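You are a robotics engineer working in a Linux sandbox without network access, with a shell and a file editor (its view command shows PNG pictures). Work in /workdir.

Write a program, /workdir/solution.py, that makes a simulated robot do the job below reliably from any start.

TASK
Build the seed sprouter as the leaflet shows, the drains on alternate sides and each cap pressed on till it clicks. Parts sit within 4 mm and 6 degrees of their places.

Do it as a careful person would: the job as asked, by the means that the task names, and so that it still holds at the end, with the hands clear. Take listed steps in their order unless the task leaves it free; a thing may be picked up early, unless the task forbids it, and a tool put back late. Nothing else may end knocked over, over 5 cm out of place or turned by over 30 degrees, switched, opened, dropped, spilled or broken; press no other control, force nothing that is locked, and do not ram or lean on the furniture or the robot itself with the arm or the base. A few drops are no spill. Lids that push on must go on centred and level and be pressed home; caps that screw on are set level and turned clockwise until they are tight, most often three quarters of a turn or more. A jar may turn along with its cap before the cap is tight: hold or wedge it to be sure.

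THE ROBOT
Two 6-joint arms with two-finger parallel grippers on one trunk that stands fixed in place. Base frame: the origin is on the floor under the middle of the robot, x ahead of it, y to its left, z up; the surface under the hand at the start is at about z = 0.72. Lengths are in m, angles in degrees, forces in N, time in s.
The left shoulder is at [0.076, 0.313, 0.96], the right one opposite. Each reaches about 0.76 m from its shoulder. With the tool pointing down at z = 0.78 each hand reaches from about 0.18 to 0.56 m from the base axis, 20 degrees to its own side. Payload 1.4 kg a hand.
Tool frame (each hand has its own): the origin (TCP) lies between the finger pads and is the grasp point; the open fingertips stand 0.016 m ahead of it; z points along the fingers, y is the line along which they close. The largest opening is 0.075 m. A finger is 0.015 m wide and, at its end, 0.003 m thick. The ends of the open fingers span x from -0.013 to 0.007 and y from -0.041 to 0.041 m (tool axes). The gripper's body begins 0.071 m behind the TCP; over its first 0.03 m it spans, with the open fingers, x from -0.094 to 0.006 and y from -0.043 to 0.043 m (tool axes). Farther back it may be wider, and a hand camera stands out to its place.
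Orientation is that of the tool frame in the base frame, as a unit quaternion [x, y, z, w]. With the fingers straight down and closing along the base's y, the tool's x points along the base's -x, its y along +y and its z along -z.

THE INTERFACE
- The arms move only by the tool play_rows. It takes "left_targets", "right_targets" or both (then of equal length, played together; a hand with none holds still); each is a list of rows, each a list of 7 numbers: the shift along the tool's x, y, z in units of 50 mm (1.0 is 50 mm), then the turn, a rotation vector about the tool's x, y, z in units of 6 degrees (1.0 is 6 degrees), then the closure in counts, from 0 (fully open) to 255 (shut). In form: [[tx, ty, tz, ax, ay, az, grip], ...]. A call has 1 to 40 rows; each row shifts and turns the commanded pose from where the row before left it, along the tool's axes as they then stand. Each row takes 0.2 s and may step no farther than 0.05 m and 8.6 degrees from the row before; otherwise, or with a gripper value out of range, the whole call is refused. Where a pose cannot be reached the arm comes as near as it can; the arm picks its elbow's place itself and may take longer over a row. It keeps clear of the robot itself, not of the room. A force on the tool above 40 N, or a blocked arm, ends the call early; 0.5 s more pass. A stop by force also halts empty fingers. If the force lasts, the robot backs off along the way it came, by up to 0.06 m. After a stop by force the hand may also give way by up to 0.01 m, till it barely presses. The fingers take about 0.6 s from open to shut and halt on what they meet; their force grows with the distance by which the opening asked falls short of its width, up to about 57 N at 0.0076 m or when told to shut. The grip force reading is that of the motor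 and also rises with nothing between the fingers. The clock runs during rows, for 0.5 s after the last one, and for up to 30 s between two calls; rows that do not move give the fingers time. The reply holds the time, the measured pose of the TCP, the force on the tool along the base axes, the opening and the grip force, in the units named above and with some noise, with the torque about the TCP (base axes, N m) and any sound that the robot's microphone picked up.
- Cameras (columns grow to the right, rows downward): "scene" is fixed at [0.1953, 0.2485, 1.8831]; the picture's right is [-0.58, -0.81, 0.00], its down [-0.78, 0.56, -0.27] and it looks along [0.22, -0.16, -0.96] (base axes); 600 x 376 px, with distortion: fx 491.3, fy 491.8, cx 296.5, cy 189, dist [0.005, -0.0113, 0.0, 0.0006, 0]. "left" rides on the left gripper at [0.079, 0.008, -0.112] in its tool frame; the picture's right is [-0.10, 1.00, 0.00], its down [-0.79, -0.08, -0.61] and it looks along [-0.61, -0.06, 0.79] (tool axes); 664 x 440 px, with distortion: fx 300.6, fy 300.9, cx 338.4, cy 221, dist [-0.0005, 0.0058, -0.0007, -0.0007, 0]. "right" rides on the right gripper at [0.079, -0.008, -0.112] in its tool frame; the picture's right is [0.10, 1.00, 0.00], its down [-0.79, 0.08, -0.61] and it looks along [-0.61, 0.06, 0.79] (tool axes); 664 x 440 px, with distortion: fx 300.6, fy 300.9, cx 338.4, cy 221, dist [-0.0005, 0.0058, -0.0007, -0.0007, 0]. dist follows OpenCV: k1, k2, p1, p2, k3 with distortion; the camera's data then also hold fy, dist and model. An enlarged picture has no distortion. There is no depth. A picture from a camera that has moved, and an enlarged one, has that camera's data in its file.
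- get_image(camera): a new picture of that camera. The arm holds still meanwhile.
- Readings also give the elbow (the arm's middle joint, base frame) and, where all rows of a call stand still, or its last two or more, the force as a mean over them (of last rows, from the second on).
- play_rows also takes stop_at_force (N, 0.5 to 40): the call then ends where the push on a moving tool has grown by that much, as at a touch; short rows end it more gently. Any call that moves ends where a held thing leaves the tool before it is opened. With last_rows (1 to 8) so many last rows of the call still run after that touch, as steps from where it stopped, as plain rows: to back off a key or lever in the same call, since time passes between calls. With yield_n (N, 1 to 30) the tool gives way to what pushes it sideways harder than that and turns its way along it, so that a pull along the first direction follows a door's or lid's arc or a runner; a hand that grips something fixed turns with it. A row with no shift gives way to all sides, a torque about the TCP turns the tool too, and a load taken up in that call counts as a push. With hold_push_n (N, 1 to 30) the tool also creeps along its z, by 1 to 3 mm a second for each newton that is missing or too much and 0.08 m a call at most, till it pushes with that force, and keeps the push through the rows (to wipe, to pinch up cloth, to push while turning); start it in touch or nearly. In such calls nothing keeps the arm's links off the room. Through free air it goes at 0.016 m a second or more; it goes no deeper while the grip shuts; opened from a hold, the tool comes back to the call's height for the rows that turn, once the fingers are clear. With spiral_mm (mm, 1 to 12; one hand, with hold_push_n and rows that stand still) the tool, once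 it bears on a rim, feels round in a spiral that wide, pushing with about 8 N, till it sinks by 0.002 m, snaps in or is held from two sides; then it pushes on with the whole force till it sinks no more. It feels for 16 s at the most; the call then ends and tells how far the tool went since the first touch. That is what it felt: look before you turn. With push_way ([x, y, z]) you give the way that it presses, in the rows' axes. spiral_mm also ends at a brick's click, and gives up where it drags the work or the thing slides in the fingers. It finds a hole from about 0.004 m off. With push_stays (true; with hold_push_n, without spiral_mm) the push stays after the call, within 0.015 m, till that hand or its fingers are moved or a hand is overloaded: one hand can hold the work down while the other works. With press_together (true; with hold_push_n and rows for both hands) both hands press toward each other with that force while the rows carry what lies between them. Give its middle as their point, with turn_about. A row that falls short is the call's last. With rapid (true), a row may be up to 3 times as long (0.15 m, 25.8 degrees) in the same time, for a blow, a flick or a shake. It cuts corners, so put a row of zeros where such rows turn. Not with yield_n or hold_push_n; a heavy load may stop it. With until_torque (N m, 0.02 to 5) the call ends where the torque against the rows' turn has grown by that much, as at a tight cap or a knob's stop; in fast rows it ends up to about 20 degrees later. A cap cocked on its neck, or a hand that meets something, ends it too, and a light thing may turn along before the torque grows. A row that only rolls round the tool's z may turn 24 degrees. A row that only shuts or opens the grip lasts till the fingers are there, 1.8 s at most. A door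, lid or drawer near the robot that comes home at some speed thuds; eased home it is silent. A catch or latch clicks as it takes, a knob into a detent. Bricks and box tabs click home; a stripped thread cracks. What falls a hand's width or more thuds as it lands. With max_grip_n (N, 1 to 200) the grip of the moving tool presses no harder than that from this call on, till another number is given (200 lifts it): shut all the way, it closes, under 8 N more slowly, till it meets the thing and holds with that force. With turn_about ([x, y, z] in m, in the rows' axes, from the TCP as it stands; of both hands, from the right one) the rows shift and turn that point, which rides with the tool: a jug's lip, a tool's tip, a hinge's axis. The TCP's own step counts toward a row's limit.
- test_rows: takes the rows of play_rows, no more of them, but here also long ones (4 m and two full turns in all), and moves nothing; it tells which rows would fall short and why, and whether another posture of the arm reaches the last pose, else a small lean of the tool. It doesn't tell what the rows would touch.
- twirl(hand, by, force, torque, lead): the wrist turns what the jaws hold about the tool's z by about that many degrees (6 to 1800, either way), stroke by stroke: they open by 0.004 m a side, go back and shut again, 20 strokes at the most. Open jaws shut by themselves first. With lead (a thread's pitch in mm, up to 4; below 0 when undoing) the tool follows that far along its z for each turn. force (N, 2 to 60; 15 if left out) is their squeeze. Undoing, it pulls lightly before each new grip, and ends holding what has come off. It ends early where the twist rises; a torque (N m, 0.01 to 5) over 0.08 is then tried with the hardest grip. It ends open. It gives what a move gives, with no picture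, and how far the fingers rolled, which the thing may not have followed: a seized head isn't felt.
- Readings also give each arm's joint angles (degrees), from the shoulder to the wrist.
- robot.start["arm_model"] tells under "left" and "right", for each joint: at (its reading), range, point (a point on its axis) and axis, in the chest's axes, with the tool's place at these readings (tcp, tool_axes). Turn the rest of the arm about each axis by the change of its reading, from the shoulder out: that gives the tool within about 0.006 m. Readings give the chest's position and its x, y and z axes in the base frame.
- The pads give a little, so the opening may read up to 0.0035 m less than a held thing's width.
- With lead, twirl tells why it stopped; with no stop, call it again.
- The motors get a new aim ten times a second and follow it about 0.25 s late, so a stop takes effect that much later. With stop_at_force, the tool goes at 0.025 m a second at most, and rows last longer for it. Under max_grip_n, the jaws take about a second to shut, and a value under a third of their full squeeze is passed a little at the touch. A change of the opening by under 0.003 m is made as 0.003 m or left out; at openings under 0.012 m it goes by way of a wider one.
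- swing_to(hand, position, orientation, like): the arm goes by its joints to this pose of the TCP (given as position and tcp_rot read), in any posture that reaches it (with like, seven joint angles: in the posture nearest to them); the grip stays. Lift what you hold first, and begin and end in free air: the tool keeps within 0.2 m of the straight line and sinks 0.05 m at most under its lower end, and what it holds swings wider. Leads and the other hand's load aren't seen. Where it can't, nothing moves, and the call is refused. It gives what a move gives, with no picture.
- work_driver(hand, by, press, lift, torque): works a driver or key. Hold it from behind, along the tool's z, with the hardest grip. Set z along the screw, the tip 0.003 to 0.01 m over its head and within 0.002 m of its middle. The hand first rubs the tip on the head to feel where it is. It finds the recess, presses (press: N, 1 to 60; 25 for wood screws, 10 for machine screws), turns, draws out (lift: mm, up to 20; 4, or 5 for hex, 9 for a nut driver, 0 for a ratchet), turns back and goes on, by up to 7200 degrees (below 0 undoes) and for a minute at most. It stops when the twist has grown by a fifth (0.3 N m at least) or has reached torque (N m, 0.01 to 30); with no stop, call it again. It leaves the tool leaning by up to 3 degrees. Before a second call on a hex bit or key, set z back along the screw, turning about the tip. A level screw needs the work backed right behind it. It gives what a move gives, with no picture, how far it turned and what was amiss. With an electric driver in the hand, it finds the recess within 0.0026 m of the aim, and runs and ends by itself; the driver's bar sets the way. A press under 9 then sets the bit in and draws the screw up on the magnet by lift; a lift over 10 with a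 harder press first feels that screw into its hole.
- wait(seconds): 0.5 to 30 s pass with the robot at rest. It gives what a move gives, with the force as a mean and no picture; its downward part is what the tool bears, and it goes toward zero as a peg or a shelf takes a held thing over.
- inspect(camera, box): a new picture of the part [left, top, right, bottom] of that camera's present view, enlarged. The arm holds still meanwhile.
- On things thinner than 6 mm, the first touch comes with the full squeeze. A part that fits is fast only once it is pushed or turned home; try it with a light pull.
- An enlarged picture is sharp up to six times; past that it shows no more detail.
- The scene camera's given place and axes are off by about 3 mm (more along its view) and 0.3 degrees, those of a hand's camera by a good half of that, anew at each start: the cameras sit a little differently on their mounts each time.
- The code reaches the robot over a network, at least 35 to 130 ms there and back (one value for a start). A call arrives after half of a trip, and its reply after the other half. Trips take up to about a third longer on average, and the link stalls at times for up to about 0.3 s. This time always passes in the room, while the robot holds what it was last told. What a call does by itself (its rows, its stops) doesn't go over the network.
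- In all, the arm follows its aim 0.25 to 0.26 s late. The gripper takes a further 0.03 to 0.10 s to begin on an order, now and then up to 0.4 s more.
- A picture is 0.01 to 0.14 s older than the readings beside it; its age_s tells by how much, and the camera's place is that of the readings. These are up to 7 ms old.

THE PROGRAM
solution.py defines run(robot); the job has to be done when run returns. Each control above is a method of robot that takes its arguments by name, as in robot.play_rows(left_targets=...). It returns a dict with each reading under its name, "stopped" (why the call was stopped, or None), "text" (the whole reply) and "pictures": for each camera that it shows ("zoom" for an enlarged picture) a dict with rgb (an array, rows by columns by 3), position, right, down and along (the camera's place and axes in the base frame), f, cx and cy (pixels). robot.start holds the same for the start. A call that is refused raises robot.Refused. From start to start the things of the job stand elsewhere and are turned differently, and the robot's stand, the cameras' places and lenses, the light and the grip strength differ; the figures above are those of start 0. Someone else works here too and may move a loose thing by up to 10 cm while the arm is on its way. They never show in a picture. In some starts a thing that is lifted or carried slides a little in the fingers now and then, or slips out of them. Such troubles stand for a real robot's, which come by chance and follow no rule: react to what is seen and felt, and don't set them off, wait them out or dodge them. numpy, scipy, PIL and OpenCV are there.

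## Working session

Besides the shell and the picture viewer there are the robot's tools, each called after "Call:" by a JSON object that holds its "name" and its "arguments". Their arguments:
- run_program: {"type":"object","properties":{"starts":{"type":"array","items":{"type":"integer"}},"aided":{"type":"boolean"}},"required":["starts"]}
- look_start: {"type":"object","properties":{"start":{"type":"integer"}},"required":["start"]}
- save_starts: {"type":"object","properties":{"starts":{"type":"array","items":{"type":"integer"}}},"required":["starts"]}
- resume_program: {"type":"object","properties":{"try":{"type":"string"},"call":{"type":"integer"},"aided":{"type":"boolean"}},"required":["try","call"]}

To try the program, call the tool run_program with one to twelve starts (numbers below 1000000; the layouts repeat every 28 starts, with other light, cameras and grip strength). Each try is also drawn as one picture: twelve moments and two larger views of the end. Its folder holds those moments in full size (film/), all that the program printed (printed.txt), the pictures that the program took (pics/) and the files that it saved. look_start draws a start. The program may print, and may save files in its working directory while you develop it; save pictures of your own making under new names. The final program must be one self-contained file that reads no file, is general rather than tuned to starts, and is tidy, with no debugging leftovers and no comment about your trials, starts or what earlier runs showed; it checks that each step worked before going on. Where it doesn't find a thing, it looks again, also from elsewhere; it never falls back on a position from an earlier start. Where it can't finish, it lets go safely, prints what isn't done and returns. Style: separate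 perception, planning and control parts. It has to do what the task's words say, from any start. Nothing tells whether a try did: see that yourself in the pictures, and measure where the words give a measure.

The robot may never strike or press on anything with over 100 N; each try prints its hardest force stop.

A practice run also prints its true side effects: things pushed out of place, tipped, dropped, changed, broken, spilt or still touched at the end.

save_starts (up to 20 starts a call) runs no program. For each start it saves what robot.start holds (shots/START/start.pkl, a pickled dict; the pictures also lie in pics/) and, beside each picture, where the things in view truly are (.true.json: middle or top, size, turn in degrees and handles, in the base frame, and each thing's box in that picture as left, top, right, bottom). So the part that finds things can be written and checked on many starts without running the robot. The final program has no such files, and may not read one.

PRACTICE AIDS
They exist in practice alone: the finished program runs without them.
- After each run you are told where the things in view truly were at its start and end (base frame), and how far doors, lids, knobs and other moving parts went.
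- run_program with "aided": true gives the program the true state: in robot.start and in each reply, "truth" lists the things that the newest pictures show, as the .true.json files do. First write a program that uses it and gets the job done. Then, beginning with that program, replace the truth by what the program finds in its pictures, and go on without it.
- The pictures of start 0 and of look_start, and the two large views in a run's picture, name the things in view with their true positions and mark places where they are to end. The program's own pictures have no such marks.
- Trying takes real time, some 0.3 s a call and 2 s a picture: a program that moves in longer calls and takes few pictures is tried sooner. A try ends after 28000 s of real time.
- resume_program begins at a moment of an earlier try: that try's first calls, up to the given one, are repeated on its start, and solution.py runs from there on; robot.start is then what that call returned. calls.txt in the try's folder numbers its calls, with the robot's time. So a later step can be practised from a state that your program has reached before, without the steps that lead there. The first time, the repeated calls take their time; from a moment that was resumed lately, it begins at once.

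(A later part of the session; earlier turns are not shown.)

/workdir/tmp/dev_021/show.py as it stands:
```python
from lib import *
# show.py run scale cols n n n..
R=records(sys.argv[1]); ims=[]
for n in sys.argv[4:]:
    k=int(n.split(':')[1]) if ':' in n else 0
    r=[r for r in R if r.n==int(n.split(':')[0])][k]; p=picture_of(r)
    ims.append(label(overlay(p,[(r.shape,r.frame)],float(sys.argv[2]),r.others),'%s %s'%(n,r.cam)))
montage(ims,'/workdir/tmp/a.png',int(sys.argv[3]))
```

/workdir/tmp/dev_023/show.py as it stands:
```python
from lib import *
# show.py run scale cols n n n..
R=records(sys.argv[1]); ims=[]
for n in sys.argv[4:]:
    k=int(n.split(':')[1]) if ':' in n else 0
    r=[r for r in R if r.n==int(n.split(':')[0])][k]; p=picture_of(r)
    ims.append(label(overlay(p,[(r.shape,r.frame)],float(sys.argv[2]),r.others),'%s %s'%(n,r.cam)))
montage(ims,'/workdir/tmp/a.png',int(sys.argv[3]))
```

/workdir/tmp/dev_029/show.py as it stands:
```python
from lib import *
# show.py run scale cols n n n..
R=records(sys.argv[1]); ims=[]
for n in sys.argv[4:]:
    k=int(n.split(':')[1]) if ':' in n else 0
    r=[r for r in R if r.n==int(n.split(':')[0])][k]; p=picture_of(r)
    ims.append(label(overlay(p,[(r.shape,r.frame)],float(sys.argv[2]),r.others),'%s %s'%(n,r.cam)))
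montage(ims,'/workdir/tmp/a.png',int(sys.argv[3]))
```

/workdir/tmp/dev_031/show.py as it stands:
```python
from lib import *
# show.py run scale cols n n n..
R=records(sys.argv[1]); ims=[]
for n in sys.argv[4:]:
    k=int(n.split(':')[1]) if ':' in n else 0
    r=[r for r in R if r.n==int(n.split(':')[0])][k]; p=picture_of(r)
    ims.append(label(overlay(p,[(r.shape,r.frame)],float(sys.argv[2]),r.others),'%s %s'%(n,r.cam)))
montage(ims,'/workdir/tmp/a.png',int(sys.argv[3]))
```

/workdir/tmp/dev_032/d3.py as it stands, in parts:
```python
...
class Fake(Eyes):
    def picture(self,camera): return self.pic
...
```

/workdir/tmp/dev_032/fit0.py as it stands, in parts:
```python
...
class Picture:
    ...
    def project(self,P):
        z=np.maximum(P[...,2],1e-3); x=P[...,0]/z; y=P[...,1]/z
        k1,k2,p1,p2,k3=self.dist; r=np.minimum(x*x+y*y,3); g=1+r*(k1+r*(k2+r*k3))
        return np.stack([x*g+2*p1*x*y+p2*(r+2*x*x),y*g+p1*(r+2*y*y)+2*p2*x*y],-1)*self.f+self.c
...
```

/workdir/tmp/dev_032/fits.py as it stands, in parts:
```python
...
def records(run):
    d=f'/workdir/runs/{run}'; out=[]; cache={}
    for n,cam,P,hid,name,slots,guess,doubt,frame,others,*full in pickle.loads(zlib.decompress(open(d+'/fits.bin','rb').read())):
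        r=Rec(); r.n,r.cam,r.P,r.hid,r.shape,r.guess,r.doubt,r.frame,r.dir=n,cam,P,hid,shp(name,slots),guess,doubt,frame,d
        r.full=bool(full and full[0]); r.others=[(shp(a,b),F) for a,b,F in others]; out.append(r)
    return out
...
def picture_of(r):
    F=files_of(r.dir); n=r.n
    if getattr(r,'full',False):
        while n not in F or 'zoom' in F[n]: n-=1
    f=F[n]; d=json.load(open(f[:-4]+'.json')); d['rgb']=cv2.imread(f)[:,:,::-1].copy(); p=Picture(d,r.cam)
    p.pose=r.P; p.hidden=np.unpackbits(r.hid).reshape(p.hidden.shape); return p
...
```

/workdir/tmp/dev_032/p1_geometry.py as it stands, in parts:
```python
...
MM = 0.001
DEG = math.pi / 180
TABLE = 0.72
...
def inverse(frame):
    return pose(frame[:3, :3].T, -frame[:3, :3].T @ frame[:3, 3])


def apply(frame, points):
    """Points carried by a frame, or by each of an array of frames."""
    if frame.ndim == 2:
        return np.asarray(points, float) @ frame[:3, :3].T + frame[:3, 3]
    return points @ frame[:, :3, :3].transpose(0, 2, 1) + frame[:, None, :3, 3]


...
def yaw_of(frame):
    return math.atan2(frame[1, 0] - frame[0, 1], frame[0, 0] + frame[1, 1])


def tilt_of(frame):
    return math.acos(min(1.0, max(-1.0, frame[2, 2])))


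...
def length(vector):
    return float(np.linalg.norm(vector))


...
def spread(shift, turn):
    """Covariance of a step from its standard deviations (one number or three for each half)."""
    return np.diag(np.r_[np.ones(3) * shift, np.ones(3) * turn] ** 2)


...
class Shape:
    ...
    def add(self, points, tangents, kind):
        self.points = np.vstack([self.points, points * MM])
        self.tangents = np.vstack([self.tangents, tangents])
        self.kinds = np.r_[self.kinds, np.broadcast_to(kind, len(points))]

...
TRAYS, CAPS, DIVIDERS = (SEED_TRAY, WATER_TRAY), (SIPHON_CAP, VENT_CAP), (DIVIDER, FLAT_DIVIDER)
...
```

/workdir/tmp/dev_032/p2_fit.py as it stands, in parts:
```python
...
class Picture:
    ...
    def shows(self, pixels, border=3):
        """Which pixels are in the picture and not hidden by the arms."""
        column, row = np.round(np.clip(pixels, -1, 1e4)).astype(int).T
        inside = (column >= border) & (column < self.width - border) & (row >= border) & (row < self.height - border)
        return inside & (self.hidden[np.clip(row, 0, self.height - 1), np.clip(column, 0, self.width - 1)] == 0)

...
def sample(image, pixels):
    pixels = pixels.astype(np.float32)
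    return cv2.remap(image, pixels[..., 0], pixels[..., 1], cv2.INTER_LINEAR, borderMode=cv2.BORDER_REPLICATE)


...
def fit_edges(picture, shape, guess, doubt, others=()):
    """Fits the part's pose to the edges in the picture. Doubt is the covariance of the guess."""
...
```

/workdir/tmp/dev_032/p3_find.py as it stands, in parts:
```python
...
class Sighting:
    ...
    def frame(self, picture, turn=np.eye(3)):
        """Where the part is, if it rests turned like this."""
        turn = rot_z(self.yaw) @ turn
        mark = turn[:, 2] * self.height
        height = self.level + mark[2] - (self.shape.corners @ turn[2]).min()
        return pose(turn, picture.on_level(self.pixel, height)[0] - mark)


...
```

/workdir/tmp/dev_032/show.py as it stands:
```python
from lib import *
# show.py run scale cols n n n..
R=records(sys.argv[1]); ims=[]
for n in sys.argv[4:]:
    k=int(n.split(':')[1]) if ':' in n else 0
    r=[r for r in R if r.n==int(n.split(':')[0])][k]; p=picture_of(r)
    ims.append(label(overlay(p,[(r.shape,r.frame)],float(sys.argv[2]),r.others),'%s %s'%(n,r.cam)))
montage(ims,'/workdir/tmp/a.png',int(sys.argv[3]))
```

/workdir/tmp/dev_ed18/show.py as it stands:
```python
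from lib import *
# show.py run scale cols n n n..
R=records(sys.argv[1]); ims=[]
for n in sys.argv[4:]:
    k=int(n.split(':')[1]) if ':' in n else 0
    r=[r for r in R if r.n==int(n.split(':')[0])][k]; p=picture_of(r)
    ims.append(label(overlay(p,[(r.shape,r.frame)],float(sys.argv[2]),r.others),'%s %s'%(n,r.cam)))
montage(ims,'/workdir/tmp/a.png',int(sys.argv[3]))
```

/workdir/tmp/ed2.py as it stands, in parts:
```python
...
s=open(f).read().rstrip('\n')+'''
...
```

```bash
cd /workdir; cat dev/lib.py dev/fits.py dev/trace.py tr.sh; ./tr.sh 032_start108 200 275 | grep -v "loosen" | cut -c1-200 | head -120
```

```text
import glob as _g
for _f in sorted(_g.glob(__import__('os').environ.get('SRC','/workdir/dev')+'/p[0-9]*_*.py'))+['/workdir/dev/dbg.py','/workdir/dev/fits.py']:
    exec(compile(open(_f).read(),_f,'exec'))
import zlib
BY={s.name:s for s in (FLAT_DIVIDER,SEED_TRAY,WATER_TRAY,DISH,LID,DIVIDER,SIPHON_CAP,VENT_CAP)}
BY.update({f[0].name:f[0] for f in globals().get('FIXTURES',())})
def shp(n,slots): return holder_shape(tuple(slots)) if slots is not None else BY[n]
class Rec: pass
def records(run):
    d=f'/workdir/runs/{run}'; out=[]; cache={}
    for n,cam,P,hid,name,slots,guess,doubt,frame,others,*full in pickle.loads(zlib.decompress(open(d+'/fits.bin','rb').read())):
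        r=Rec(); r.n,r.cam,r.P,r.hid,r.shape,r.guess,r.doubt,r.frame,r.dir=n,cam,P,hid,shp(name,slots),guess,doubt,frame,d
        r.full=bool(full and full[0]); r.others=[(shp(a,b),F) for a,b,F in others]; out.append(r)
    return out
@functools.lru_cache(None)
def files_of(d):
    calls=[int(l.split()[0]) for l in open(d+'/calls.txt') if l.split()[-1] in ('get_image','inspect')]
    fs=sorted((f for f in glob.glob(d+'/pics/*.png') if not os.path.basename(f).startswith('000')),key=lambda f:int(os.path.basename(f).split('_')[0]))
    return dict(zip(calls,fs))
def picture_of(r):
    F=files_of(r.dir); n=r.n
    if getattr(r,'full',False):
        while n not in F or 'zoom' in F[n]: n-=1
    f=F[n]; d=json.load(open(f[:-4]+'.json')); d['rgb']=cv2.imread(f)[:,:,::-1].copy(); p=Picture(d,r.cam)
    p.pose=r.P; p.hidden=np.unpackbits(r.hid).reshape(p.hidden.shape); return p
def label(im,t): cv2.putText(im,t,(4,18),0,0.6,(0,0,0),3); cv2.putText(im,t,(4,18),0,0.6,(255,255,255),1); return im


# ---- dev tracing ----
import pickle, time, traceback, os
_T=open('trace.txt','w'); _S={'n':0,'t':0.0,'truth':{},'job':None}
def log(*a): print('%4d %6.1f'%(_S['n'],_S['t']),*a,file=_T,flush=True)
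def fmt(step): return '[%s|%s]'%(' '.join('%.1f'%x for x in step[:3]/MM),' '.join('%.1f'%x for x in step[3:]/DEG))
def where(F): return '(%.0f,%.0f,%.1f y%.1f t%.1f)'%(F[0,3]/MM,F[1,3]/MM,(F[2,3]-TABLE)/MM,yaw_of(F)/DEG,tilt_of(F)/DEG)
class _Spy:
    def __init__(s,r): s._r=r; s.start=r.start; s.Refused=r.Refused
    def __getattr__(s,name):
        f=getattr(s._r,name)
        def g(**k):
            r=f(**k); _S['n']+=1; _S['t']=r.get('time_s',_S['t'])
            if 'truth' in r: _S['truth']=r['truth']
            if name=='play_rows':
                _S.setdefault('plays',[]).append((_S['n'],k,{a:b for a,b in r.items() if a not in ('pictures','text','truth')}))
                h='left' if 'left_targets' in k else 'right'; rows=np.array(k[h+'_targets']); o={a:b for a,b in k.items() if not a.endswith('_targets')}
                log('   play',h[0],len(rows),'d=%.1f'%(np.linalg.norm(rows[:,:3].sum(0))*50),'g%d'%rows[-1,6],'(%.1f %.1f %.1f)'%tuple((np.array(r[h+'_position'])-TABLE*UP)/MM),'F',r[h+'_force'],'o=%.1f'%(r[h+'_opening']/MM),o or '',r['stopped'] or '')
                extra=[l for l in r['text'].split('\n') if not l.startswith(('left_','right_','chest','time_s')) and 'joints allow' not in l]
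                if any(extra): log('   TEXT',' / '.join(extra)[:600])
            return r
        return g
_fit0=fit_edges
def fit_edges(picture,shape,guess,doubt,others=()):
    f=_fit0(picture,shape,guess,doubt,others)
    log('     fit',picture.camera[0],'x%.1f'%(picture.focal[0]/(491 if picture.camera=='scene' else 300)),shape.name,'n%d m%.2f %.2f r%.2f s%.2f'%(f.seen,f.main,f.minor,f.rings,f.score),fmt(step_between(guess,f.frame)),'sd',fmt(np.sqrt(np.diag(doubt))))
    _S.setdefault('fits',[]).append((_S['n'],picture.camera,picture.pose.copy(),np.packbits(picture.hidden),shape.name,getattr(shape,'slots',None),guess.copy(),doubt.copy(),f.frame.copy(),[(o.name,getattr(o,'slots',None),F.copy()) for o,F in others],bool(picture.lens.any())))
    return f
def _safe(f,*a,**k):
    try: log(f(*a,**k))
    except Exception as e: log('TRACE ERROR',repr(e))
def _wrap(cls,name,before=None,after=None):
    if not hasattr(cls,name): return
    f=getattr(cls,name)
    def g(self,*a,**k):
        if before: _safe(before,self,*a,**k)
        r=f(self,*a,**k)
        if after: _safe(after,self,r,*a,**k)
        return r
    setattr(cls,name,g)
def _true(part):
    T=_S['truth']; T=T.get('things',T) if isinstance(T,dict) else T
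    if isinstance(T,dict): T=sum(T.values(),[])
    T=[t for t in T if part.shape.name.split()[-1]==t['name'].split()[-1]]
    if not T: return ''
    m=apply(part.frame,part.shape.middle); t=min(T,key=lambda t:length(m-t['centre']))
    return 'err %s true t%s'%(np.round((m-t['centre'])/MM).astype(int),t.get('tilt'))
def _rel(j,part,seat): return fmt(j.miss(part,seat))
_wrap(World,'add',after=lambda w,r,*a,**k:'ADD %s %s %s'%(r.shape.name,where(r.frame),_true(r)))
_wrap(Handler,'take',before=lambda j,s,c:'TAKE %s %s %s lean %.0f cost %.1f %s'%(s.shape.name,where(j.world.frame(s.part)@s.offset),c.hand,math.acos(-c.grasp[2,2])/DEG,c.cost,'' if c.seat.base else 'RELAY'),
      after=lambda j,r,s,c:' held off plan %s'%fmt(step_between(inverse(c.grasp),r.frame)))
_wrap(Planner,'meeting',after=lambda P,r,p,s:'MEETING none' if r is None else 'MEETING giver %s %s taker cost %.1f'%(where(r[0]),np.round(P.world.joints_for(p.hand,r[0])/DEG),r[2].cost))
_wrap(Job,'make_room',before=lambda j,p,r:'MAKE ROOM %s %.2f'%(np.round(p,2),r))
_wrap(World,'vagueness',after=lambda w,r,c,p:'  vague %s %.1f'%(p.shape.name,r/MM))
_wrap(Scout,'forget',before=lambda S,p:'FORGET %s %s'%(p.shape.name,where(S.world.frame(p))))
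_wrap(Handler,'set_down',before=lambda j,p,s:'SET DOWN %s %s'%(p.shape.name,where(s.frame)))
_wrap(Handler,'drag',before=lambda j,p,c:'DRAG %s %s %s lean %.0f cost %.1f to %s'%(p.shape.name,where(p.frame),c.hand,math.acos(-c.grasp[2,2])/DEG,c.cost,where(c.seat.frame)))
_wrap(Handler,'install',before=lambda j,p,s:'INSTALL %s on %s'%(p.shape.name,where(s.base.frame)),after=lambda j,r,p,s:'DONE %s rel %s at %s'%(p.shape.name,_rel(j,p,s),where(p.frame)))
_wrap(Handler,'bring',before=lambda j,p,s,h,*a,**k:'  bring to %.1f from %s'%(h/MM,_rel(j,p,s)))
_wrap(Handler,'lower',before=lambda j,p,s,*a:'  LOWER from %s in hand %s'%(_rel(j,p,s),where(p.frame)),after=lambda j,r,p,s,*a:'  lowered %s lag %.1f'%(_rel(j,p,s),j.motion.lag(p.hand)/MM))
_wrap(Handler,'press',after=lambda j,r,h:'  PRESSED clicked %s'%(j.motion.clicked))
_wrap(Handler,'let_go',before=lambda j,p,s,*a,**k:'  let go at %s'%_rel(j,p,s))
_wrap(Motion,'push',after=lambda m,r,h,R,f:'  pushed %.1f F %s drift %s'%(f,m.world.force[h],fmt(step_between(R[-1],m.world.read[h]))))
_wrap(World,'loosen',before=lambda w,p,d,*a:'     loosen %s %.1f'%(p.shape.name,math.sqrt(np.diag(d)[:3].max())/MM))
_wrap(Scout,'survey',after=lambda j,r:'SURVEY missing %s errors %s\n'%([s.name for s in j.missing],[np.round(j.world.error[j.world.arm_states[h][:6]]/DEG,1) for h in HANDS])+'\n'.join('      %s %s'%(p.shape.name,where(p.frame)) for p in j.world.parts)+''.join('\n      fixture %s %s'%(s.name,where(F)) for s,F in j.world.fixtures))
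_wrap(Planner,'lookout',after=lambda P,r,h,p,s:'  lookout none' if r is None else '  lookout %s'%np.round(((r@P.world.mount(h))[:3,3]-s.frame[:3,3])/MM))
def _toff(j,b):
    T=_S['truth']; T=T.get('things',T) if isinstance(T,dict) else T
    if isinstance(T,dict): T=sum(T.values(),[])
    for t in T:
        if t['name']=='white drip dish': _S['dish']=t
    return 'base %s dish %s'%(_true(b),_true(j.world.dish()))
_wrap(Job,'tick_off',before=lambda j,p:'  tick %s'%p.shape.name)
_off=lambda j,b:np.round((b.frame-[q for q in j.world.parts if q.shape is DISH][0].frame)[:2,3]/MM,1)
_wrap(Handler,'plumb',before=lambda j,h,b,w:'  plumb from %s'%_off(j,b),after=lambda j,r,h,b,w:'  PLUMB %s %s'%(_off(j,b),_toff(j,b)))
_wrap(Motion,'inch',before=lambda m,h,s:'   inch %s lag %.1f'%(np.round(s/MM,1),m.lag(h)/MM))
_wrap(Job,'run',after=lambda j,r:'END stack '+' '.join('%s(%.1f,%.1f)'%(p.shape.name[:4],*((p.frame-[q for q in j.world.parts if q.shape is DISH][0].frame)[:2,3]/MM)) for p in j.stack))
_mi=Mishap.__init__
def _mish(self,*a): _mi(self,*a); log('MISHAP',*a)
Mishap.__init__=_mish
_run0=run
def run(robot):
    t0=time.process_time()
    try: _run0(_Spy(robot))
    except BaseException: log(traceback.format_exc()); raise
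    finally:
        import zlib
        open('plays.bin','wb').write(zlib.compress(pickle.dumps((_S.get('plays',[]),{a:b for a,b in robot.start.items() if a not in ('pictures','text','truth')}))))
        open('fits.bin','wb').write(zlib.compress(pickle.dumps(_S.get('fits',[])))); log('END cpu %.0f'%(time.process_time()-t0))
#!/bin/bash
# tr.sh run [from to]: trace; without a range only the headlines
f=/workdir/runs/$1/trace.txt
if [ -z "$2" ]; then grep -E "TAKE|DRAG|PLUMB|DONE|MISHAP|PRESSED|lowered|END|jaws|Error|TEXT|lookout none|SURVEY|Trace" $f | cut -c1-170
else awk -v a=$2 -v b=$3 '$1>=a && $1<=b' $f | sed 's/  */ /g' | cut -c1-190; fi
 200 235.8 fit l x4.3 siphon cap n86 m0.92 0.00 r0.00 s0.92 [0.0 -0.7 0.0|-0.1 0.4 0.0] sd [1.4 1.7 1.7|5.3 2.3 1.1]
 200 235.8 vague siphon cap 1.0
 201 237.7 play l 6 d=19.4 g255 (713.4 599.7 23.9) F [-4.1, -2.7, 2.9] o=0.0 
 202 237.7 fit l x4.1 siphon cap n86 m0.92 0.00 r0.00 s0.92 [1.2 -1.8 -0.5|0.0 0.4 0.0] sd [1.2 1.4 1.2|5.3 2.2 1.0]
 203 239.6 play l 6 d=3.2 g255 (713.2 598.3 21.9) F [-4.0, -2.0, 2.8] o=0.0 
 204 239.6 fit l x4.1 siphon cap n86 m0.93 0.00 r0.00 s0.93 [0.3 -1.5 -0.2|-0.1 0.2 -0.1] sd [0.8 1.0 0.8|5.3 2.1 0.8]
 204 239.6 inch [ -0. -0. -10.1] lag 0.0
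 205 240.7 play l 2 d=10.1 g255 (713.5 599.0 12.5) F [-5.7, -2.1, 4.0] o=0.0 
 206 242.1 play l 4 d=19.0 g255 (713.5 600.0 11.0) F [-3.2, -1.2, 5.0] o=0.0 
 206 242.1 pushed 3.0 F [-3.2 -1.2 5. ] drift [0.0 1.0 -1.5|-0.1 -0.3 0.3]
 207 244.2 play l 7 d=49.4 g255 (661.0 575.3 -3.3) F [-1.9, -1.6, 2.6] o=0.0 
 207 244.2 pushed 3.0 F [-1.9 -1.6 2.6] drift [-7.1 -4.1 -16.0|-1.5 2.3 0.5]
 208 246.6 play l 9 d=70.4 g255 (659.9 573.4 61.9) F [3.2, 2.5, -0.9] o=0.0 
 208 246.6 FORGET siphon cap (717,602,9.1 y-159.8 t87.7)
 210 246.6 fit l x5.4 siphon cap n86 m0.77 0.00 r0.00 s0.77 [0.1 -0.1 0.8|-0.1 -0.2 0.0] sd [4.4 4.7 2.2|0.6 0.6 3.0]
 210 246.6 fit l x5.4 siphon cap n84 m0.93 0.54 r0.00 s0.80 [-0.9 -1.3 0.6|0.1 -0.4 -0.0] sd [4.5 4.8 2.4|0.6 0.6 10.4]
 210 246.6 fit l x5.4 siphon cap n86 m0.42 0.34 r0.00 s0.39 [1.3 -4.1 -0.3|0.0 0.1 -4.9] sd [4.5 4.8 2.4|0.6 0.6 10.4]
 210 246.6 fit l x5.4 siphon cap n72 m0.48 0.21 r0.00 s0.39 [2.7 -1.5 -0.6|-0.0 0.1 11.1] sd [4.5 4.8 2.4|0.6 0.6 10.4]
 210 246.6 fit l x5.4 siphon cap n72 m0.62 0.19 r0.00 s0.48 [-1.9 -0.3 1.3|0.0 -0.0 -6.1] sd [4.5 4.8 2.4|0.6 0.6 10.4]
 210 246.6 fit l x5.4 siphon cap n76 m0.45 0.19 r0.00 s0.37 [-4.8 0.7 0.4|-0.2 0.0 -6.6] sd [4.5 4.8 2.4|0.6 0.6 10.4]
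 210 246.6 fit l x5.4 siphon cap n92 m0.54 0.41 r0.00 s0.50 [0.0 0.6 0.3|-0.3 -0.3 15.3] sd [4.5 4.8 2.4|0.6 0.6 10.4]
 210 246.6 fit l x5.4 siphon cap n73 m0.53 0.00 r0.00 s0.53 [1.5 2.5 -1.8|0.0 0.0 -5.0] sd [4.5 4.8 2.4|0.6 0.6 10.4]
 210 246.6 fit l x5.4 siphon cap n86 m0.29 0.00 r0.00 s0.29 [0.1 4.2 -0.2|0.0 0.1 -10.7] sd [4.5 4.8 2.4|0.6 0.6 10.4]
 210 246.6 fit l x5.4 siphon cap n86 m0.35 0.00 r0.00 s0.35 [-0.7 5.0 -1.4|-0.0 0.0 24.4] sd [4.5 4.8 2.4|0.6 0.6 10.4]
 210 246.6 fit l x5.4 siphon cap n86 m0.57 0.00 r0.00 s0.57 [-2.5 -5.9 3.7|0.2 -0.1 -9.0] sd [4.5 4.8 2.4|0.6 0.6 10.4]
 210 246.6 fit l x5.4 siphon cap n86 m0.37 0.00 r0.00 s0.37 [4.9 2.6 -2.0|-0.0 0.0 -24.1] sd [4.5 4.8 2.4|0.6 0.6 10.4]
 210 246.6 fit l x5.4 siphon cap n86 m0.41 0.00 r0.00 s0.41 [-1.0 -1.4 0.6|0.1 0.1 12.7] sd [4.5 4.8 2.4|0.6 0.6 10.4]
 210 246.6 fit l x5.4 siphon cap n92 m0.65 0.99 r0.00 s0.76 [3.3 4.3 -2.4|-0.3 -0.4 -2.3] sd [4.5 4.8 2.4|0.6 0.6 10.4]
 210 246.6 ADD siphon cap (692,593,0.0 y0.0 t0.0) 
 210 246.6 TAKE siphon cap (296,159,0.0 y-0.0 t0.0) left lean 10 cost 1.9 
 211 249.3 play l 2 d=0.0 g139 (659.6 573.1 62.1) F [2.4, 2.5, -1.5] o=34.1 
 212 258.0 play l 38 d=602.5 g139 (297.2 168.9 99.4) F [1.0, -0.4, 1.3] o=34.1 
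 213 258.0 fit l x5.5 siphon cap n86 m0.86 0.00 r0.00 s0.86 [-1.8 1.4 0.4|0.2 0.3 0.0] sd [2.6 2.6 2.1|0.6 0.6 0.6]
 213 258.0 fit l x5.5 siphon cap n86 m0.87 0.00 r0.00 s0.87 [-1.8 1.4 0.6|0.1 0.2 0.0] sd [5.0 5.0 2.2|0.6 0.6 0.7]
 214 260.4 play l 8 d=43.7 g139 (294.0 164.9 55.3) F [-0.1, -0.3, 1.3] o=34.1 
 215 260.4 fit l x4.7 siphon cap n86 m0.88 0.00 r0.00 s0.88 [-0.7 0.1 -0.0|0.0 0.1 0.0] sd [1.5 1.6 1.8|0.6 0.6 0.6]
 215 260.4 fit l x4.7 siphon cap n86 m0.88 0.00 r0.00 s0.88 [-0.7 0.1 -0.0|0.0 0.1 0.0] sd [4.5 4.5 1.9|0.6 0.6 0.7]
 215 260.4 vague siphon cap 1.1
 216 262.5 play l 7 d=29.6 g139 (293.0 166.5 26.3) F [0.0, 0.0, 0.9] o=34.1 
 217 262.5 fit l x4.1 siphon cap n86 m0.89 0.00 r0.00 s0.89 [0.1 0.1 -0.6|0.1 0.1 -0.0] sd [1.3 1.4 1.6|0.6 0.5 0.6]
 217 262.5 fit l x4.1 siphon cap n86 m0.89 0.00 r0.00 s0.89 [0.0 0.1 -0.6|0.1 0.1 -0.0] sd [4.4 4.5 1.6|0.6 0.6 0.7]
 218 263.9 play l 2 d=0.0 g255 (293.0 167.4 26.1) F [-1.2, 0.2, 2.5] o=17.6 
 219 266.0 play l 8 d=70.0 g255 (293.9 167.4 94.2) F [0.1, -0.2, -2.5] o=17.6 
 220 266.0 fit l x4.1 siphon cap n44 m0.96 0.00 r0.00 s0.96 [-0.4 0.4 0.0|-0.1 0.5 0.0] sd [1.1 1.6 1.8|1.4 1.0 0.8]
 220 266.0 held off plan [-1.0 -0.0 0.8|0.1 -0.1 -0.0]
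 220 266.0 INSTALL siphon cap on (473,100,38.9 y-90.1 t0.2)
 221 268.8 play l 9 d=202.1 g255 (471.0 75.8 131.8) F [-5.5, 2.4, 0.0] o=17.6 
 222 268.8 fit l x4.2 siphon cap n44 m0.96 0.00 r0.00 s0.96 [-0.3 0.3 0.3|-0.0 0.4 0.0] sd [0.7 1.0 1.2|1.1 0.9 0.8]
 222 268.8 lookout [-209. -186. 196.]
 223 271.9 play r 2 d=0.0 g255 (287.0 -342.7 274.7) F [-1.9, 0.5, -1.9] o=0.0 
 224 274.9 play r 12 d=302.8 g255 (384.6 -72.1 227.1) F [0.0, -0.1, 1.3] o=0.0 
 225 274.9 fit r x2.8 seed tray n160 m0.94 0.72 r0.71 s0.83 [-0.2 1.2 -0.6|0.0 0.0 -0.0] sd [3.2 2.8 2.9|0.6 0.6 0.6]
 225 274.9 fit r x2.8 seed tray n160 m0.94 0.75 r0.71 s0.84 [-0.2 1.2 -0.6|0.0 0.0 -0.1] sd [5.3 5.1 2.9|0.6 0.6 2.9]
 225 274.9 bring to 55.0 from [-0.2 -0.1 55.5|0.1 -0.1 0.0]
 226 274.9 fit l x1.7 seed tray n101 m0.94 0.90 r0.68 s0.86 [1.4 0.4 0.2|-0.1 0.0 0.1] sd [2.3 2.3 2.2|0.6 0.6 0.6]
 226 274.9 fit l x1.7 seed tray n100 m0.94 0.90 r0.68 s0.87 [1.4 0.4 0.2|-0.0 0.0 0.1] sd [4.8 4.8 2.2|0.6 0.6 2.9]
 227 274.9 fit r x6.0 siphon cap n36 m0.87 0.00 r0.00 s0.87 [-0.2 -0.3 -0.0|-0.0 0.0 -0.0] sd [1.1 1.3 1.4|1.0 0.9 0.9]
 227 274.9 fit r x6.0 siphon cap n36 m0.90 0.00 r0.00 s0.90 [-0.2 -0.2 -0.1|-0.1 -0.0 -0.0] sd [2.6 4.2 4.5|6.2 3.7 1.0]
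 227 274.9 bring to 26.0 from [-1.7 -0.6 55.3|0.1 -0.1 0.0]
 228 277.5 play l 6 d=29.3 g255 (472.0 76.2 104.9) F [0.6, -0.6, 0.3] o=17.6 
 229 277.5 fit l x1.5 seed tray n105 m0.92 0.79 r0.63 s0.82 [0.3 0.5 -0.2|-0.1 0.1 0.0] sd [1.1 1.1 1.1|0.5 0.4 0.4]
 229 277.5 fit l x1.5 seed tray n105 m0.92 0.79 r0.63 s0.82 [0.3 0.5 -0.2|-0.1 0.1 0.0] sd [4.4 4.4 1.1|0.5 0.5 2.9]
 230 277.5 fit r x6.0 siphon cap n34 m0.89 0.00 r0.00 s0.89 [0.0 -0.2 0.1|-0.0 -0.1 0.0] sd [1.0 1.0 1.0|0.9 0.8 0.9]
 230 277.5 fit r x6.0 siphon cap n33 m0.91 0.00 r0.00 s0.91 [0.0 -0.3 0.1|-0.4 -0.3 -0.0] sd [2.6 4.2 4.4|6.2 3.7 1.0]
 230 277.5 bring to 16.0 from [-0.6 -0.3 28.5|0.2 -0.0 0.0]
 231 279.5 play l 5 d=12.5 g255 (473.1 76.0 93.2) F [-2.1, 0.5, 1.0] o=17.6 
 232 281.3 play l 6 d=1.1 g255 (471.3 77.5 89.7) F [1.4, -1.7, -0.3] o=17.6 
 233 281.3 fit l x1.4 seed tray n105 m0.92 0.00 r0.64 s0.83 [0.1 -0.2 0.4|-0.1 0.1 -0.1] sd [0.9 0.9 0.9|0.4 0.4 0.4]
 233 281.3 fit l x1.4 seed tray n105 m0.92 0.00 r0.65 s0.83 [0.1 -0.2 0.4|-0.1 0.1 -0.1] sd [4.3 4.3 1.0|0.4 0.4 2.9]
 234 281.3 fit r x6.1 siphon cap n32 m0.89 0.00 r0.00 s0.89 [-0.1 -0.0 -0.1|0.3 0.2 0.0] sd [1.0 1.0 0.9|0.9 0.8 0.9]
 234 281.3 fit r x6.1 siphon cap n36 m0.73 0.00 r0.00 s0.73 [-0.5 1.0 -0.1|5.2 3.1 0.0] sd [2.6 4.2 4.3|6.2 3.6 1.0]
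 234 281.3 bring to 16.0 from [-1.5 1.3 13.1|-0.1 0.2 -0.0]
 235 283.7 play l 7 d=3.5 g255 (473.8 75.2 93.4) F [-4.3, 3.1, 0.1] o=17.6 
 236 285.5 play l 6 d=1.7 g255 (474.0 75.9 94.0) F [0.6, -0.2, 1.2] o=17.6 
 237 285.5 fit l x1.4 seed tray n105 m0.92 0.00 r0.67 s0.84 [-0.4 0.0 -0.2|-0.1 0.1 -0.1] sd [0.8 0.8 0.8|0.4 0.4 0.3]
 237 285.5 fit l x1.4 seed tray n105 m0.92 0.00 r0.67 s0.84 [-0.4 0.0 -0.2|-0.1 0.1 -0.1] sd [4.3 4.3 0.8|0.4 0.4 2.8]
 238 285.5 fit r x6.0 siphon cap n32 m0.90 0.00 r0.00 s0.90 [0.2 -0.2 0.2|0.4 0.2 -0.0] sd [1.0 0.9 0.9|0.9 0.8 0.9]
 238 285.5 fit r x6.0 siphon cap n32 m0.91 0.00 r0.00 s0.91 [-0.1 -0.2 0.4|1.4 0.7 0.0] sd [2.6 4.2 4.3|6.2 3.6 1.0]
 238 285.5 bring to 16.0 from [1.4 -0.3 17.5|-0.1 -0.1 -0.0]
 239 287.7 play l 6 d=2.0 g255 (471.9 76.3 92.5) F [1.7, -1.5, 0.7] o=17.6 
 240 287.7 fit l x1.4 seed tray n107 m0.92 0.00 r0.65 s0.83 [-0.1 -0.8 0.1|-0.0 0.0 -0.1] sd [0.6 0.6 0.6|0.4 0.4 0.3]
 240 287.7 fit l x1.4 seed tray n107 m0.93 0.00 r0.65 s0.84 [-0.1 -0.9 0.0|-0.0 0.0 -0.1] sd [4.3 4.3 0.7|0.4 0.4 2.8]
 241 287.7 fit r x6.0 siphon cap n33 m0.93 0.00 r0.00 s0.93 [-0.4 0.3 -0.0|0.1 0.0 0.0] sd [1.0 0.9 0.9|0.9 0.8 0.8]
 241 287.7 LOWER from [-0.6 0.7 15.7|-0.0 -0.0 -0.0] in hand (2,-0,-696.4 y57.8 t169.9)
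 241 287.7 inch [-0. -0. -2.5] lag 0.0
 242 289.1 play l 2 d=2.5 g255 (471.6 76.7 89.9) F [2.7, -1.2, 0.8] o=17.6 
 242 289.1 inch [-0. -0. -2.5] lag 0.1
 243 290.0 play l 2 d=2.5 g255 (472.4 77.0 86.5) F [0.4, -0.7, 2.5] o=17.6 
 243 290.0 inch [-0. -0. -2.5] lag -0.8
 244 291.0 play l 2 d=2.5 g255 (471.5 76.7 84.1) F [-0.3, -0.6, 2.1] o=17.6 
 244 291.0 inch [-0. -0. -2.5] lag -0.7
 245 292.0 play l 2 d=2.5 g255 (471.4 76.1 83.1) F [-1.6, 0.5, 1.8] o=17.6 
 245 292.0 inch [-0. -0. -2.5] lag 0.8
 246 293.0 play l 2 d=2.5 g255 (471.3 76.6 81.2) F [-0.2, 0.3, 1.5] o=17.6 
 246 293.0 inch [-0. -0. -2.5] lag 1.4
 247 293.9 play l 2 d=2.5 g255 (471.6 77.1 77.7) F [0.4, 0.2, 0.8] o=17.6 
 247 293.9 inch [-0. -0. -2.] lag 0.4
 248 294.9 play l 2 d=2.0 g255 (471.7 77.0 77.4) F [-1.5, -0.4, 3.3] o=17.6 
 248 294.9 lowered [-0.5 1.4 0.8|-0.0 0.1 -0.0] lag 2.1
 249 295.9 play l 2 d=2.0 g255 (471.6 77.0 76.7) F [-2.4, 0.8, 6.4] o=17.6 
 249 295.9 pushed 6.0 F [-2.4 0.8 6.4] drift [-0.1 0.0 -0.7|0.1 -0.1 0.0]
 250 296.9 play l 2 d=3.0 g255 (471.6 76.8 76.0) F [-3.9, 2.6, 10.2] o=17.6 
 250 296.9 pushed 9.5 F [-3.9 2.6 10.2] drift [-0.1 -0.2 -0.7|0.1 -0.1 0.0]
 251 297.9 play l 2 d=3.0 g255 (471.3 77.0 74.7) F [1.4, -1.1, 15.0] o=17.6 
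 251 297.9 TEXT heard: snap
 251 297.9 pushed 13.0 F [ 1.4 -1.1 15. ] drift [-0.4 0.0 -1.3|0.1 -0.1 0.0]
 252 298.9 play l 2 d=7.3 g255 (472.1 77.0 76.4) F [-4.6, 1.6, 1.8] o=17.6 
 252 298.9 pushed 0.0 F [-4.6 1.6 1.8] drift [0.4 0.0 1.7|-0.0 -0.2 0.2]
 252 298.9 PRESSED clicked True
 252 298.9 plumb from [ 0.4 -0.5]
 253 298.9 fit r x2.9 seed tray n125 m0.90 0.71 r0.56 s0.77 [0.4 0.7 -0.0|0.0 -0.1 -0.2] sd [2.4 2.3 0.9|0.4 0.4 0.8]
 253 298.9 fit r x2.9 seed tray n125 m0.90 0.70 r0.56 s0.77 [0.4 0.7 -0.0|0.0 -0.1 -0.2] sd [4.9 4.8 1.0|0.4 0.4 2.9]
 254 298.9 fit r x3.1 drip dish n44 m0.91 0.79 r0.00 s0.87 [0.2 0.9 -0.1|0.2 0.2 0.2] sd [2.4 2.4 0.9|0.4 0.4 0.8]
 254 298.9 PLUMB [ 0.2 -0.5] base dish 
 254 298.9 let go at [0.0 0.9 -0.2|-0.0 -0.1 0.0]
 255 300.5 play l 2 d=0.0 g163 (470.9 77.8 74.3) F [0.5, 0.3, 0.4] o=27.5 
 256 302.4 play l 7 d=54.6 g163 (470.4 78.1 125.4) F [0.1, -0.4, -1.1] o=27.5 
 257 302.4 fit r x2.8 seed tray n156 m0.94 0.76 r0.61 s0.81 [0.1 -0.1 0.0|0.0 -0.0 -0.1] sd [0.8 0.9 0.7|0.3 0.3 0.4]
 257 302.4 fit r x2.8 seed tray n156 m0.94 0.76 r0.61 s0.81 [0.1 -0.1 0.0|0.0 -0.0 -0.1] sd [4.3 4.3 0.7|0.3 0.3 2.9]
 257 302.4 DONE siphon cap rel [0.0 0.0 0.0|0.0 0.0 0.0] at (473,67,49.9 y-0.3 t0.2)
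```

```bash
cd /workdir/dev; python3 show.py 032_start108 0.8 2 210:0 210:1 271:0 271:1
```

```text
(no output)
```

View /workdir/tmp/a.png

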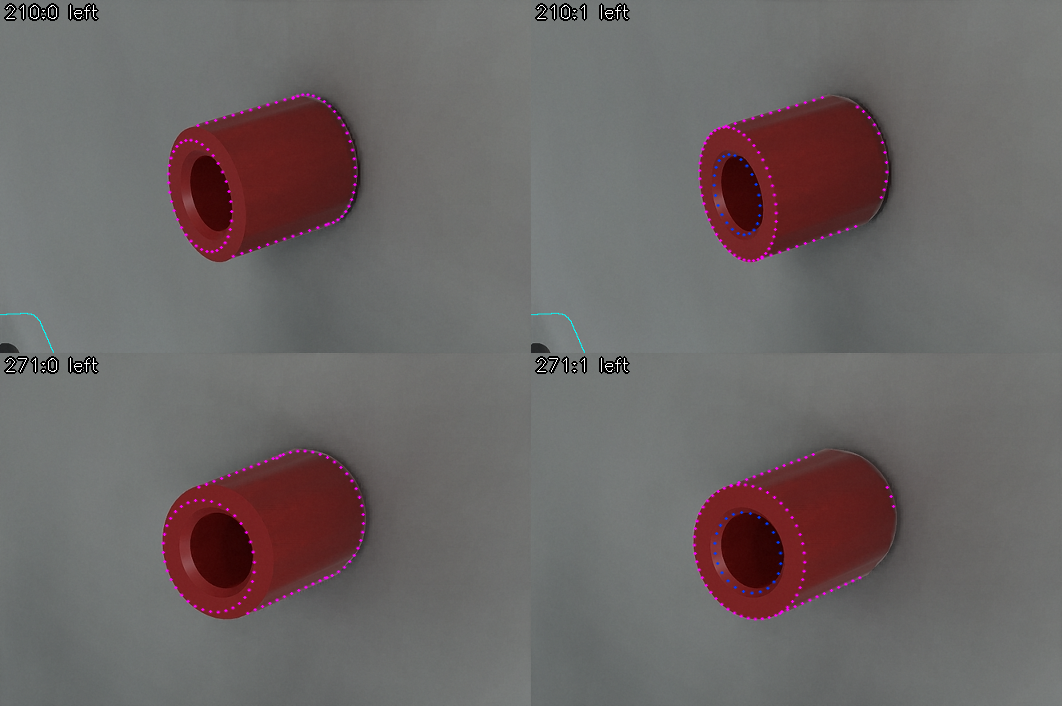

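```bash
cd /workdir; ls runs | tr '\n' ' ' | cut -c1-3000; echo; du -sh runs | tail -1; for r in runs/0{16,19,2,3}*; do [ -f $r/fits.bin ] && echo -n "$(basename $r):$(ls $r/pics 2>/dev/null| wc -l) "; done; echo; grep -l "ADD [a-z]* cap .* t1[67][0-9]" runs/*/trace.txt; grep -c "ADD [a-z]* cap .* t[89][0-9]" runs/*/trace.txt | grep -v ":0"
```

```text
002_start0 003_start2 004_start0 005_start0 006_start0 007_start0 008_start0 008_start1 008_start3 008_start6 009_start1 009_start2 010_start2 011_start0 011_start1 011_start2 011_start3 012_start0 012_start3 013_start0 013_start3 014_start1 014_start13 014_start2 014_start3 014_start5 014_start8 015_start0 015_start5 016_start5 016_start7 016_start8 017_start10 017_start11 017_start12 017_start28 017_start29 017_start31 017_start4 017_start5 017_start6 017_start7 017_start8 017_start9 018_start12 018_start28 018_start30 018_start32 018_start33 018_start34 018_start35 018_start36 018_start37 018_start4 018_start40 018_start41 019_start0 019_start11 019_start2 019_start6 019_start7 019_start9 020_start0 020_start11 020_start13 020_start2 020_start3 020_start6 020_start7 020_start9 021_start0 021_start1 021_start10 021_start11 021_start12 021_start13 021_start2 021_start3 021_start4 021_start6 021_start7 021_start9 022_start56 022_start57 022_start58 022_start59 022_start60 022_start61 022_start62 022_start63 022_start64 022_start65 022_start66 022_start67 023_start14 023_start15 023_start16 023_start17 023_start18 023_start19 023_start20 023_start21 023_start22 023_start23 023_start24 023_start25 025_start15 025_start19 025_start24 025_start8 026_start15 026_start19 026_start24 026_start8 027_start42 027_start43 027_start44 027_start45 027_start46 027_start47 027_start48 027_start49 027_start50 027_start51 027_start52 027_start53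 028_start15 028_start24 028_start8 029_start71 029_start80 030_start68 030_start70 030_start72 030_start73 030_start74 030_start75 030_start77 030_start79 030_start88 030_start89 030_start92 030_start93 031_start120 031_start98 032_start100 032_start102 032_start108 032_start121 032_start69 032_start76 032_start78 032_start81 032_start84 032_start90 032_start96 032_start99 

20G	runs
016_start5:414 016_start7:396 016_start8:476 019_start0:320 019_start11:334 019_start2:344 019_start6:326 019_start7:346 019_start9:326 020_start0:466 020_start11:302 020_start13:374 020_start2:1230 020_start3:912 020_start6:1142 020_start7:342 020_start9:540 021_start0:2140 021_start1:3016 021_start10:2780 021_start11:5038 021_start12:4044 021_start13:4030 021_start2:668 021_start3:2772 021_start4:612 021_start6:720 021_start7:748 021_start9:726 022_start56:710 022_start57:606 022_start58:606 022_start59:642 022_start60:686 022_start61:648 022_start62:656 022_start63:694 022_start64:672 022_start65:688 022_start66:642 022_start67:582 023_start14:670 023_start15:732 023_start16:698 023_start17:608 023_start18:588 023_start19:750 023_start20:814 023_start21:650 023_start22:670 023_start23:606 023_start24:598 023_start25:742 025_start15:786 025_start19:718 025_start24:614 025_start8:632 026_start15:124 026_start19:148 026_start24:120 026_start8:112 027_start42:238 027_start43:406 027_start44:228 027_start45:220 027_start46:222 027_start47:202 027_start48:306 027_start49:334 027_start50:230 027_start51:284 027_start52:368 027_start53:252 028_start15:198 028_start24:210 028_start8:276 029_start71:676 029_start80:686 030_start68:774 030_start70:628 030_start72:604 030_start73:622 030_start74:624 030_start75:608 030_start77:674 030_start79:628 030_start88:594 030_start89:742 030_start92:858 030_start93:672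 031_start120:636 031_start98:586 032_start100:668 032_start102:708 032_start108:1376 032_start121:722 032_start69:692 032_start76:674 032_start78:654 032_start81:718 032_start84:700 032_start90:642 032_start96:682 032_start99:666 
runs/032_start102/trace.txt
runs/020_start0/trace.txt:2
runs/020_start11/trace.txt:1
runs/020_start2/trace.txt:1
runs/020_start3/trace.txt:1
runs/020_start7/trace.txt:1
runs/021_start0/trace.txt:2
runs/021_start4/trace.txt:1
runs/026_start19/trace.txt:1
runs/027_start52/trace.txt:1
runs/028_start24/trace.txt:1
runs/032_start102/trace.txt:1
runs/032_start108/trace.txt:1
runs/032_start99/trace.txt:1
```

```bash
cd /workdir; for s in 102 99 108; do echo == $s; grep -E "DRAG|MISHAP|FORGET|SET DOWN|ADD [a-z]* cap|TAKE [a-z]* cap|MAKE ROOM" runs/032_start$s/trace.txt | cut -c1-150 | head -40; done
```

```text
== 102
  13   12.1 ADD vent cap (253,156,0.0 y0.0 t0.0) 
  14   12.1 ADD siphon cap (598,245,0.0 y0.0 t0.0) 
  22   16.4 ADD siphon cap (403,524,0.0 y-0.0 t0.0) 
  23   16.4 ADD siphon cap (444,436,0.0 y0.0 t0.0) 
  28   21.8 ADD siphon cap (266,456,0.0 y-0.0 t0.0) 
 152  153.5 TAKE siphon cap (447,430,0.0 y0.0 t0.0) left lean 0 cost 1.7 
 292  316.7 TAKE siphon cap (409,519,0.0 y-0.0 t0.0) left lean 0 cost 1.6 
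 298  327.3 FORGET siphon cap (267,454,-0.0 y-0.0 t0.0)
 298  327.3 MISHAP the siphon cap has been moved
 316  334.2 ADD siphon cap (266,453,19.7 y28.7 t179.9) 
 316  334.2 TAKE siphon cap (266,453,17.3 y47.6 t179.3) left lean 140 cost 12.2 RELAY
 326  349.5 SET DOWN siphon cap (411,417,9.5 y3.4 t90.0)
 338  367.0 FORGET siphon cap (412,416,0.0 y3.3 t0.0)
 340  367.0 ADD siphon cap (432,426,8.9 y-160.8 t89.7) 
 340  367.0 TAKE siphon cap (409,519,0.0 y-0.0 t0.0) left lean 0 cost 1.9 
 343  372.8 FORGET siphon cap (409,519,0.0 y-0.0 t0.0)
 343  372.8 MISHAP the siphon cap is not where it was
 345  372.8 ADD siphon cap (343,574,0.0 y0.0 t0.0) 
 345  372.8 TAKE siphon cap (432,426,8.9 y-161.0 t89.3) left lean 40 cost 12.5 RELAY
 356  385.9 SET DOWN siphon cap (360,500,0.0 y135.0 t0.0)
 367  401.3 TAKE siphon cap (358,500,-0.0 y135.0 t0.0) left lean 0 cost 1.7 
 488  548.4 TAKE siphon cap (599,235,-0.0 y0.0 t0.0) left lean 20 cost 2.3 
 558  636.3 SET DOWN water tray (300,-140,0.0 y0.0 t0.0)
 603  700.5 TAKE siphon cap (343,574,0.0 y0.0 t0.0) left lean 10 cost 2.5 
 678  795.9 TAKE vent cap (251,157,-0.0 y0.0 t0.0) left lean 20 cost 3.3 
== 99
  12   11.4 ADD vent cap (593,305,0.0 y-0.0 t0.0) 
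  13   11.4 ADD siphon cap (661,291,0.0 y0.0 t0.0) 
  14   11.4 ADD siphon cap (694,161,0.0 y0.0 t0.0) 
  23   16.1 ADD siphon cap (728,545,0.0 y-0.0 t0.0) 
  28   21.6 ADD siphon cap (663,260,0.0 y0.0 t0.0) 
  64   52.5 DRAG siphon cap (731,541,-0.0 y-0.0 t0.0) left lean 62 cost 5.8 to (699,509,-0.0 y-0.0 t0.0)
  80   81.9 FORGET siphon cap (731,544,-0.0 y-0.0 t0.0)
  82   81.9 ADD siphon cap (703,516,0.0 y-0.0 t0.0) 
 165  177.4 TAKE siphon cap (662,257,-0.0 y0.0 t0.0) left lean 38 cost 3.6 
 290  338.6 TAKE siphon cap (654,300,0.0 y0.0 t0.0) left lean 38 cost 4.0 
 440  515.3 TAKE siphon cap (689,171,-0.0 y0.0 t0.0) left lean 45 cost 4.8 
 548  647.0 TAKE siphon cap (702,517,0.0 y-0.0 t0.0) left lean 52 cost 7.0 
 641  760.4 TAKE vent cap (586,313,0.0 y-0.0 t0.0) left lean 30 cost 3.6 
 653  782.0 MISHAP the left arm was stopped: stopped in row 9 (left hand): the held thing left the tool; the commanded pose is now the measured one
 653  782.0 FORGET vent cap (527,166,217.2 y-16.6 t0.2)
 662  784.4 ADD vent cap (538,164,13.7 y59.6 t89.8) 
 662  784.4 TAKE vent cap (538,164,13.7 y59.7 t89.7) left lean 70 cost 11.8 RELAY
 672  809.3 SET DOWN vent cap (436,379,6.6 y26.9 t28.0)
 684  825.5 TAKE vent cap (438,380,0.0 y27.0 t0.0) left lean 30 cost 4.0 
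== 108
  12   10.8 ADD siphon cap (297,159,0.0 y-0.0 t0.0) 
  18   14.9 ADD vent cap (508,533,0.0 y0.0 t0.0) 
  19   14.9 ADD siphon cap (585,445,0.0 y-0.0 t0.0) 
  20   14.9 ADD siphon cap (715,600,0.0 y-0.0 t0.0) 
  29   24.0 ADD siphon cap (652,243,0.0 y0.0 t0.0) 
  61   49.0 DRAG siphon cap (714,598,-0.0 y-0.0 t0.0) left lean 66 cost 6.3 to (673,579,-0.0 y-0.0 t0.0)
  71   70.7 FORGET siphon cap (714,598,-0.0 y-0.0 t0.0)
  73   70.7 ADD siphon cap (717,600,0.0 y0.0 t0.0) 
 109  110.1 DRAG siphon cap (718,601,0.0 y0.0 t0.0) left lean 66 cost 7.4 to (648,601,0.0 y0.0 t0.0)
 121  133.9 FORGET siphon cap (719,601,-0.0 y0.0 t0.0)
 123  133.9 ADD siphon cap (717,603,9.2 y-160.2 t89.4) 
 195  216.3 DRAG siphon cap (716,603,9.3 y-159.9 t88.6) left lean 23 cost 5.7 to (675,584,9.3 y-159.9 t88.6)
 208  246.6 FORGET siphon cap (717,602,9.1 y-159.8 t87.7)
 210  246.6 ADD siphon cap (692,593,0.0 y0.0 t0.0) 
 210  246.6 TAKE siphon cap (296,159,0.0 y-0.0 t0.0) left lean 10 cost 1.9 
 257  302.4 DRAG siphon cap (692,594,0.0 y0.0 t0.0) left lean 58 cost 4.1 to (652,575,0.0 y0.0 t0.0)
 269  326.7 FORGET siphon cap (692,593,0.0 y0.0 t0.0)
 271  326.7 ADD siphon cap (650,573,0.0 y0.0 t0.0) 
 362  436.8 TAKE siphon cap (585,444,-0.0 y-0.0 t0.0) left lean 30 cost 3.0 
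 521  629.7 TAKE siphon cap (652,243,0.0 y0.0 t0.0) left lean 38 cost 3.5 
 624  738.0 TAKE siphon cap (651,574,-0.0 y0.0 t0.0) left lean 49 cost 5.6 
 725  844.8 MISHAP the siphon cap does not go in
 801  915.0 MISHAP the siphon cap does not go in
 859  967.6 MISHAP the siphon cap does not go in
 859  967.6 SET DOWN siphon cap (440,260,0.0 y-60.0 t0.0)
 870  984.6 TAKE siphon cap (441,262,0.0 y-60.4 t0.0) left lean 30 cost 4.7 
 965 1073.7 MISHAP the siphon cap does not go in
1043 1146.0 MISHAP the siphon cap does not go in
1110 1210.1 MISHAP the siphon cap does not go in
1184 1279.9 MISHAP the siphon cap does not go in
1185 1282.1 SET DOWN siphon cap (440,360,0.0 y-60.0 t0.0)
1197 1300.8 TAKE siphon cap (444,360,-0.0 y-60.1 t0.0) left lean 20 cost 2.3 
1285 1382.6 MISHAP the siphon cap does not go in
1345 1436.0 MISHAP the siphon cap does not go in
1423 1509.3 MISHAP the siphon cap does not go in
1496 1576.2 MISHAP the siphon cap does not go in
1496 1576.2 SET DOWN siphon cap (360,-60,0.0 y-105.0 t0.0)
```

```bash
cd /workdir/dev; cat > m1.py <<'EOF'
from lib import *
# statistics of the end face's darkness on recorded cap fits
def hollow(picture, shape, frame):
    eye = apply(inverse(frame), picture.eye)
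    z = shape.size[2] * (eye[2] > shape.middle[2])
    facing = abs(eye[2] - z) / length(eye - (0,0,z)) * (1 if not 0 < eye[2] < shape.size[2] else 0)
    angles = np.arange(16) * math.pi / 8
    vals=[]
    for share in (0.25, 0.75):
        ring = np.c_[share*shape.size[0]/2*np.cos(angles), share*shape.size[0]/2*np.sin(angles), np.full(16, z)]
        px = picture.project(apply(frame, ring))
        ok = picture.shows(px)
        v = sample(picture.tones, px[None])[0].sum(1)
        vals.append(np.median(v[ok]) if ok.sum()>10 else np.nan)
    return z>0, facing, vals[0]/vals[1]
out=[]
for run in sys.argv[1:]:
    try: R=records(run)
    except Exception as e: print(run,e); continue
    seen=set()
    for i,r in enumerate(R):
        if r.shape not in CAPS or r.full: continue
        if r.frame[2,3]>TABLE+25*MM: continue
        k=(r.n,round(tilt_of(r.frame)/DEG/45), round(yaw_of(r.frame)/DEG/30) if 45*DEG<tilt_of(r.frame)<135*DEG else 0)
        if k in seen: continue
        seen.add(k)
        p=picture_of(r)
        f=fit_edges(p,r.shape,r.frame,spread(0.5*MM,0.5*DEG),r.others)
        if f.main<0.6 or f.seen<30: continue
        top,facing,ratio=hollow(p,r.shape,f.frame)
        out.append((run,r.n,[q for q in R if q.n==r.n].index(r),r.cam,r.shape.name,tilt_of(f.frame)/DEG,f.main,f.minor,top,facing,ratio))
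pickle.dump(out,open('/workdir/tmp/m1_%s.pkl'%sys.argv[1],'wb'))
EOF
(python3 m1.py $(cd ../runs; ls -d 032_* 028_* 026_* 016_*) &  python3 m1.py $(cd ../runs; ls -d 030_* 020_* 021_start0 021_start4 027_start52); wait) 2>&1 | tail; ls ../tmp/m1_*
```

```text
../tmp/m1_016_start5.pkl
../tmp/m1_020_start0.pkl
```

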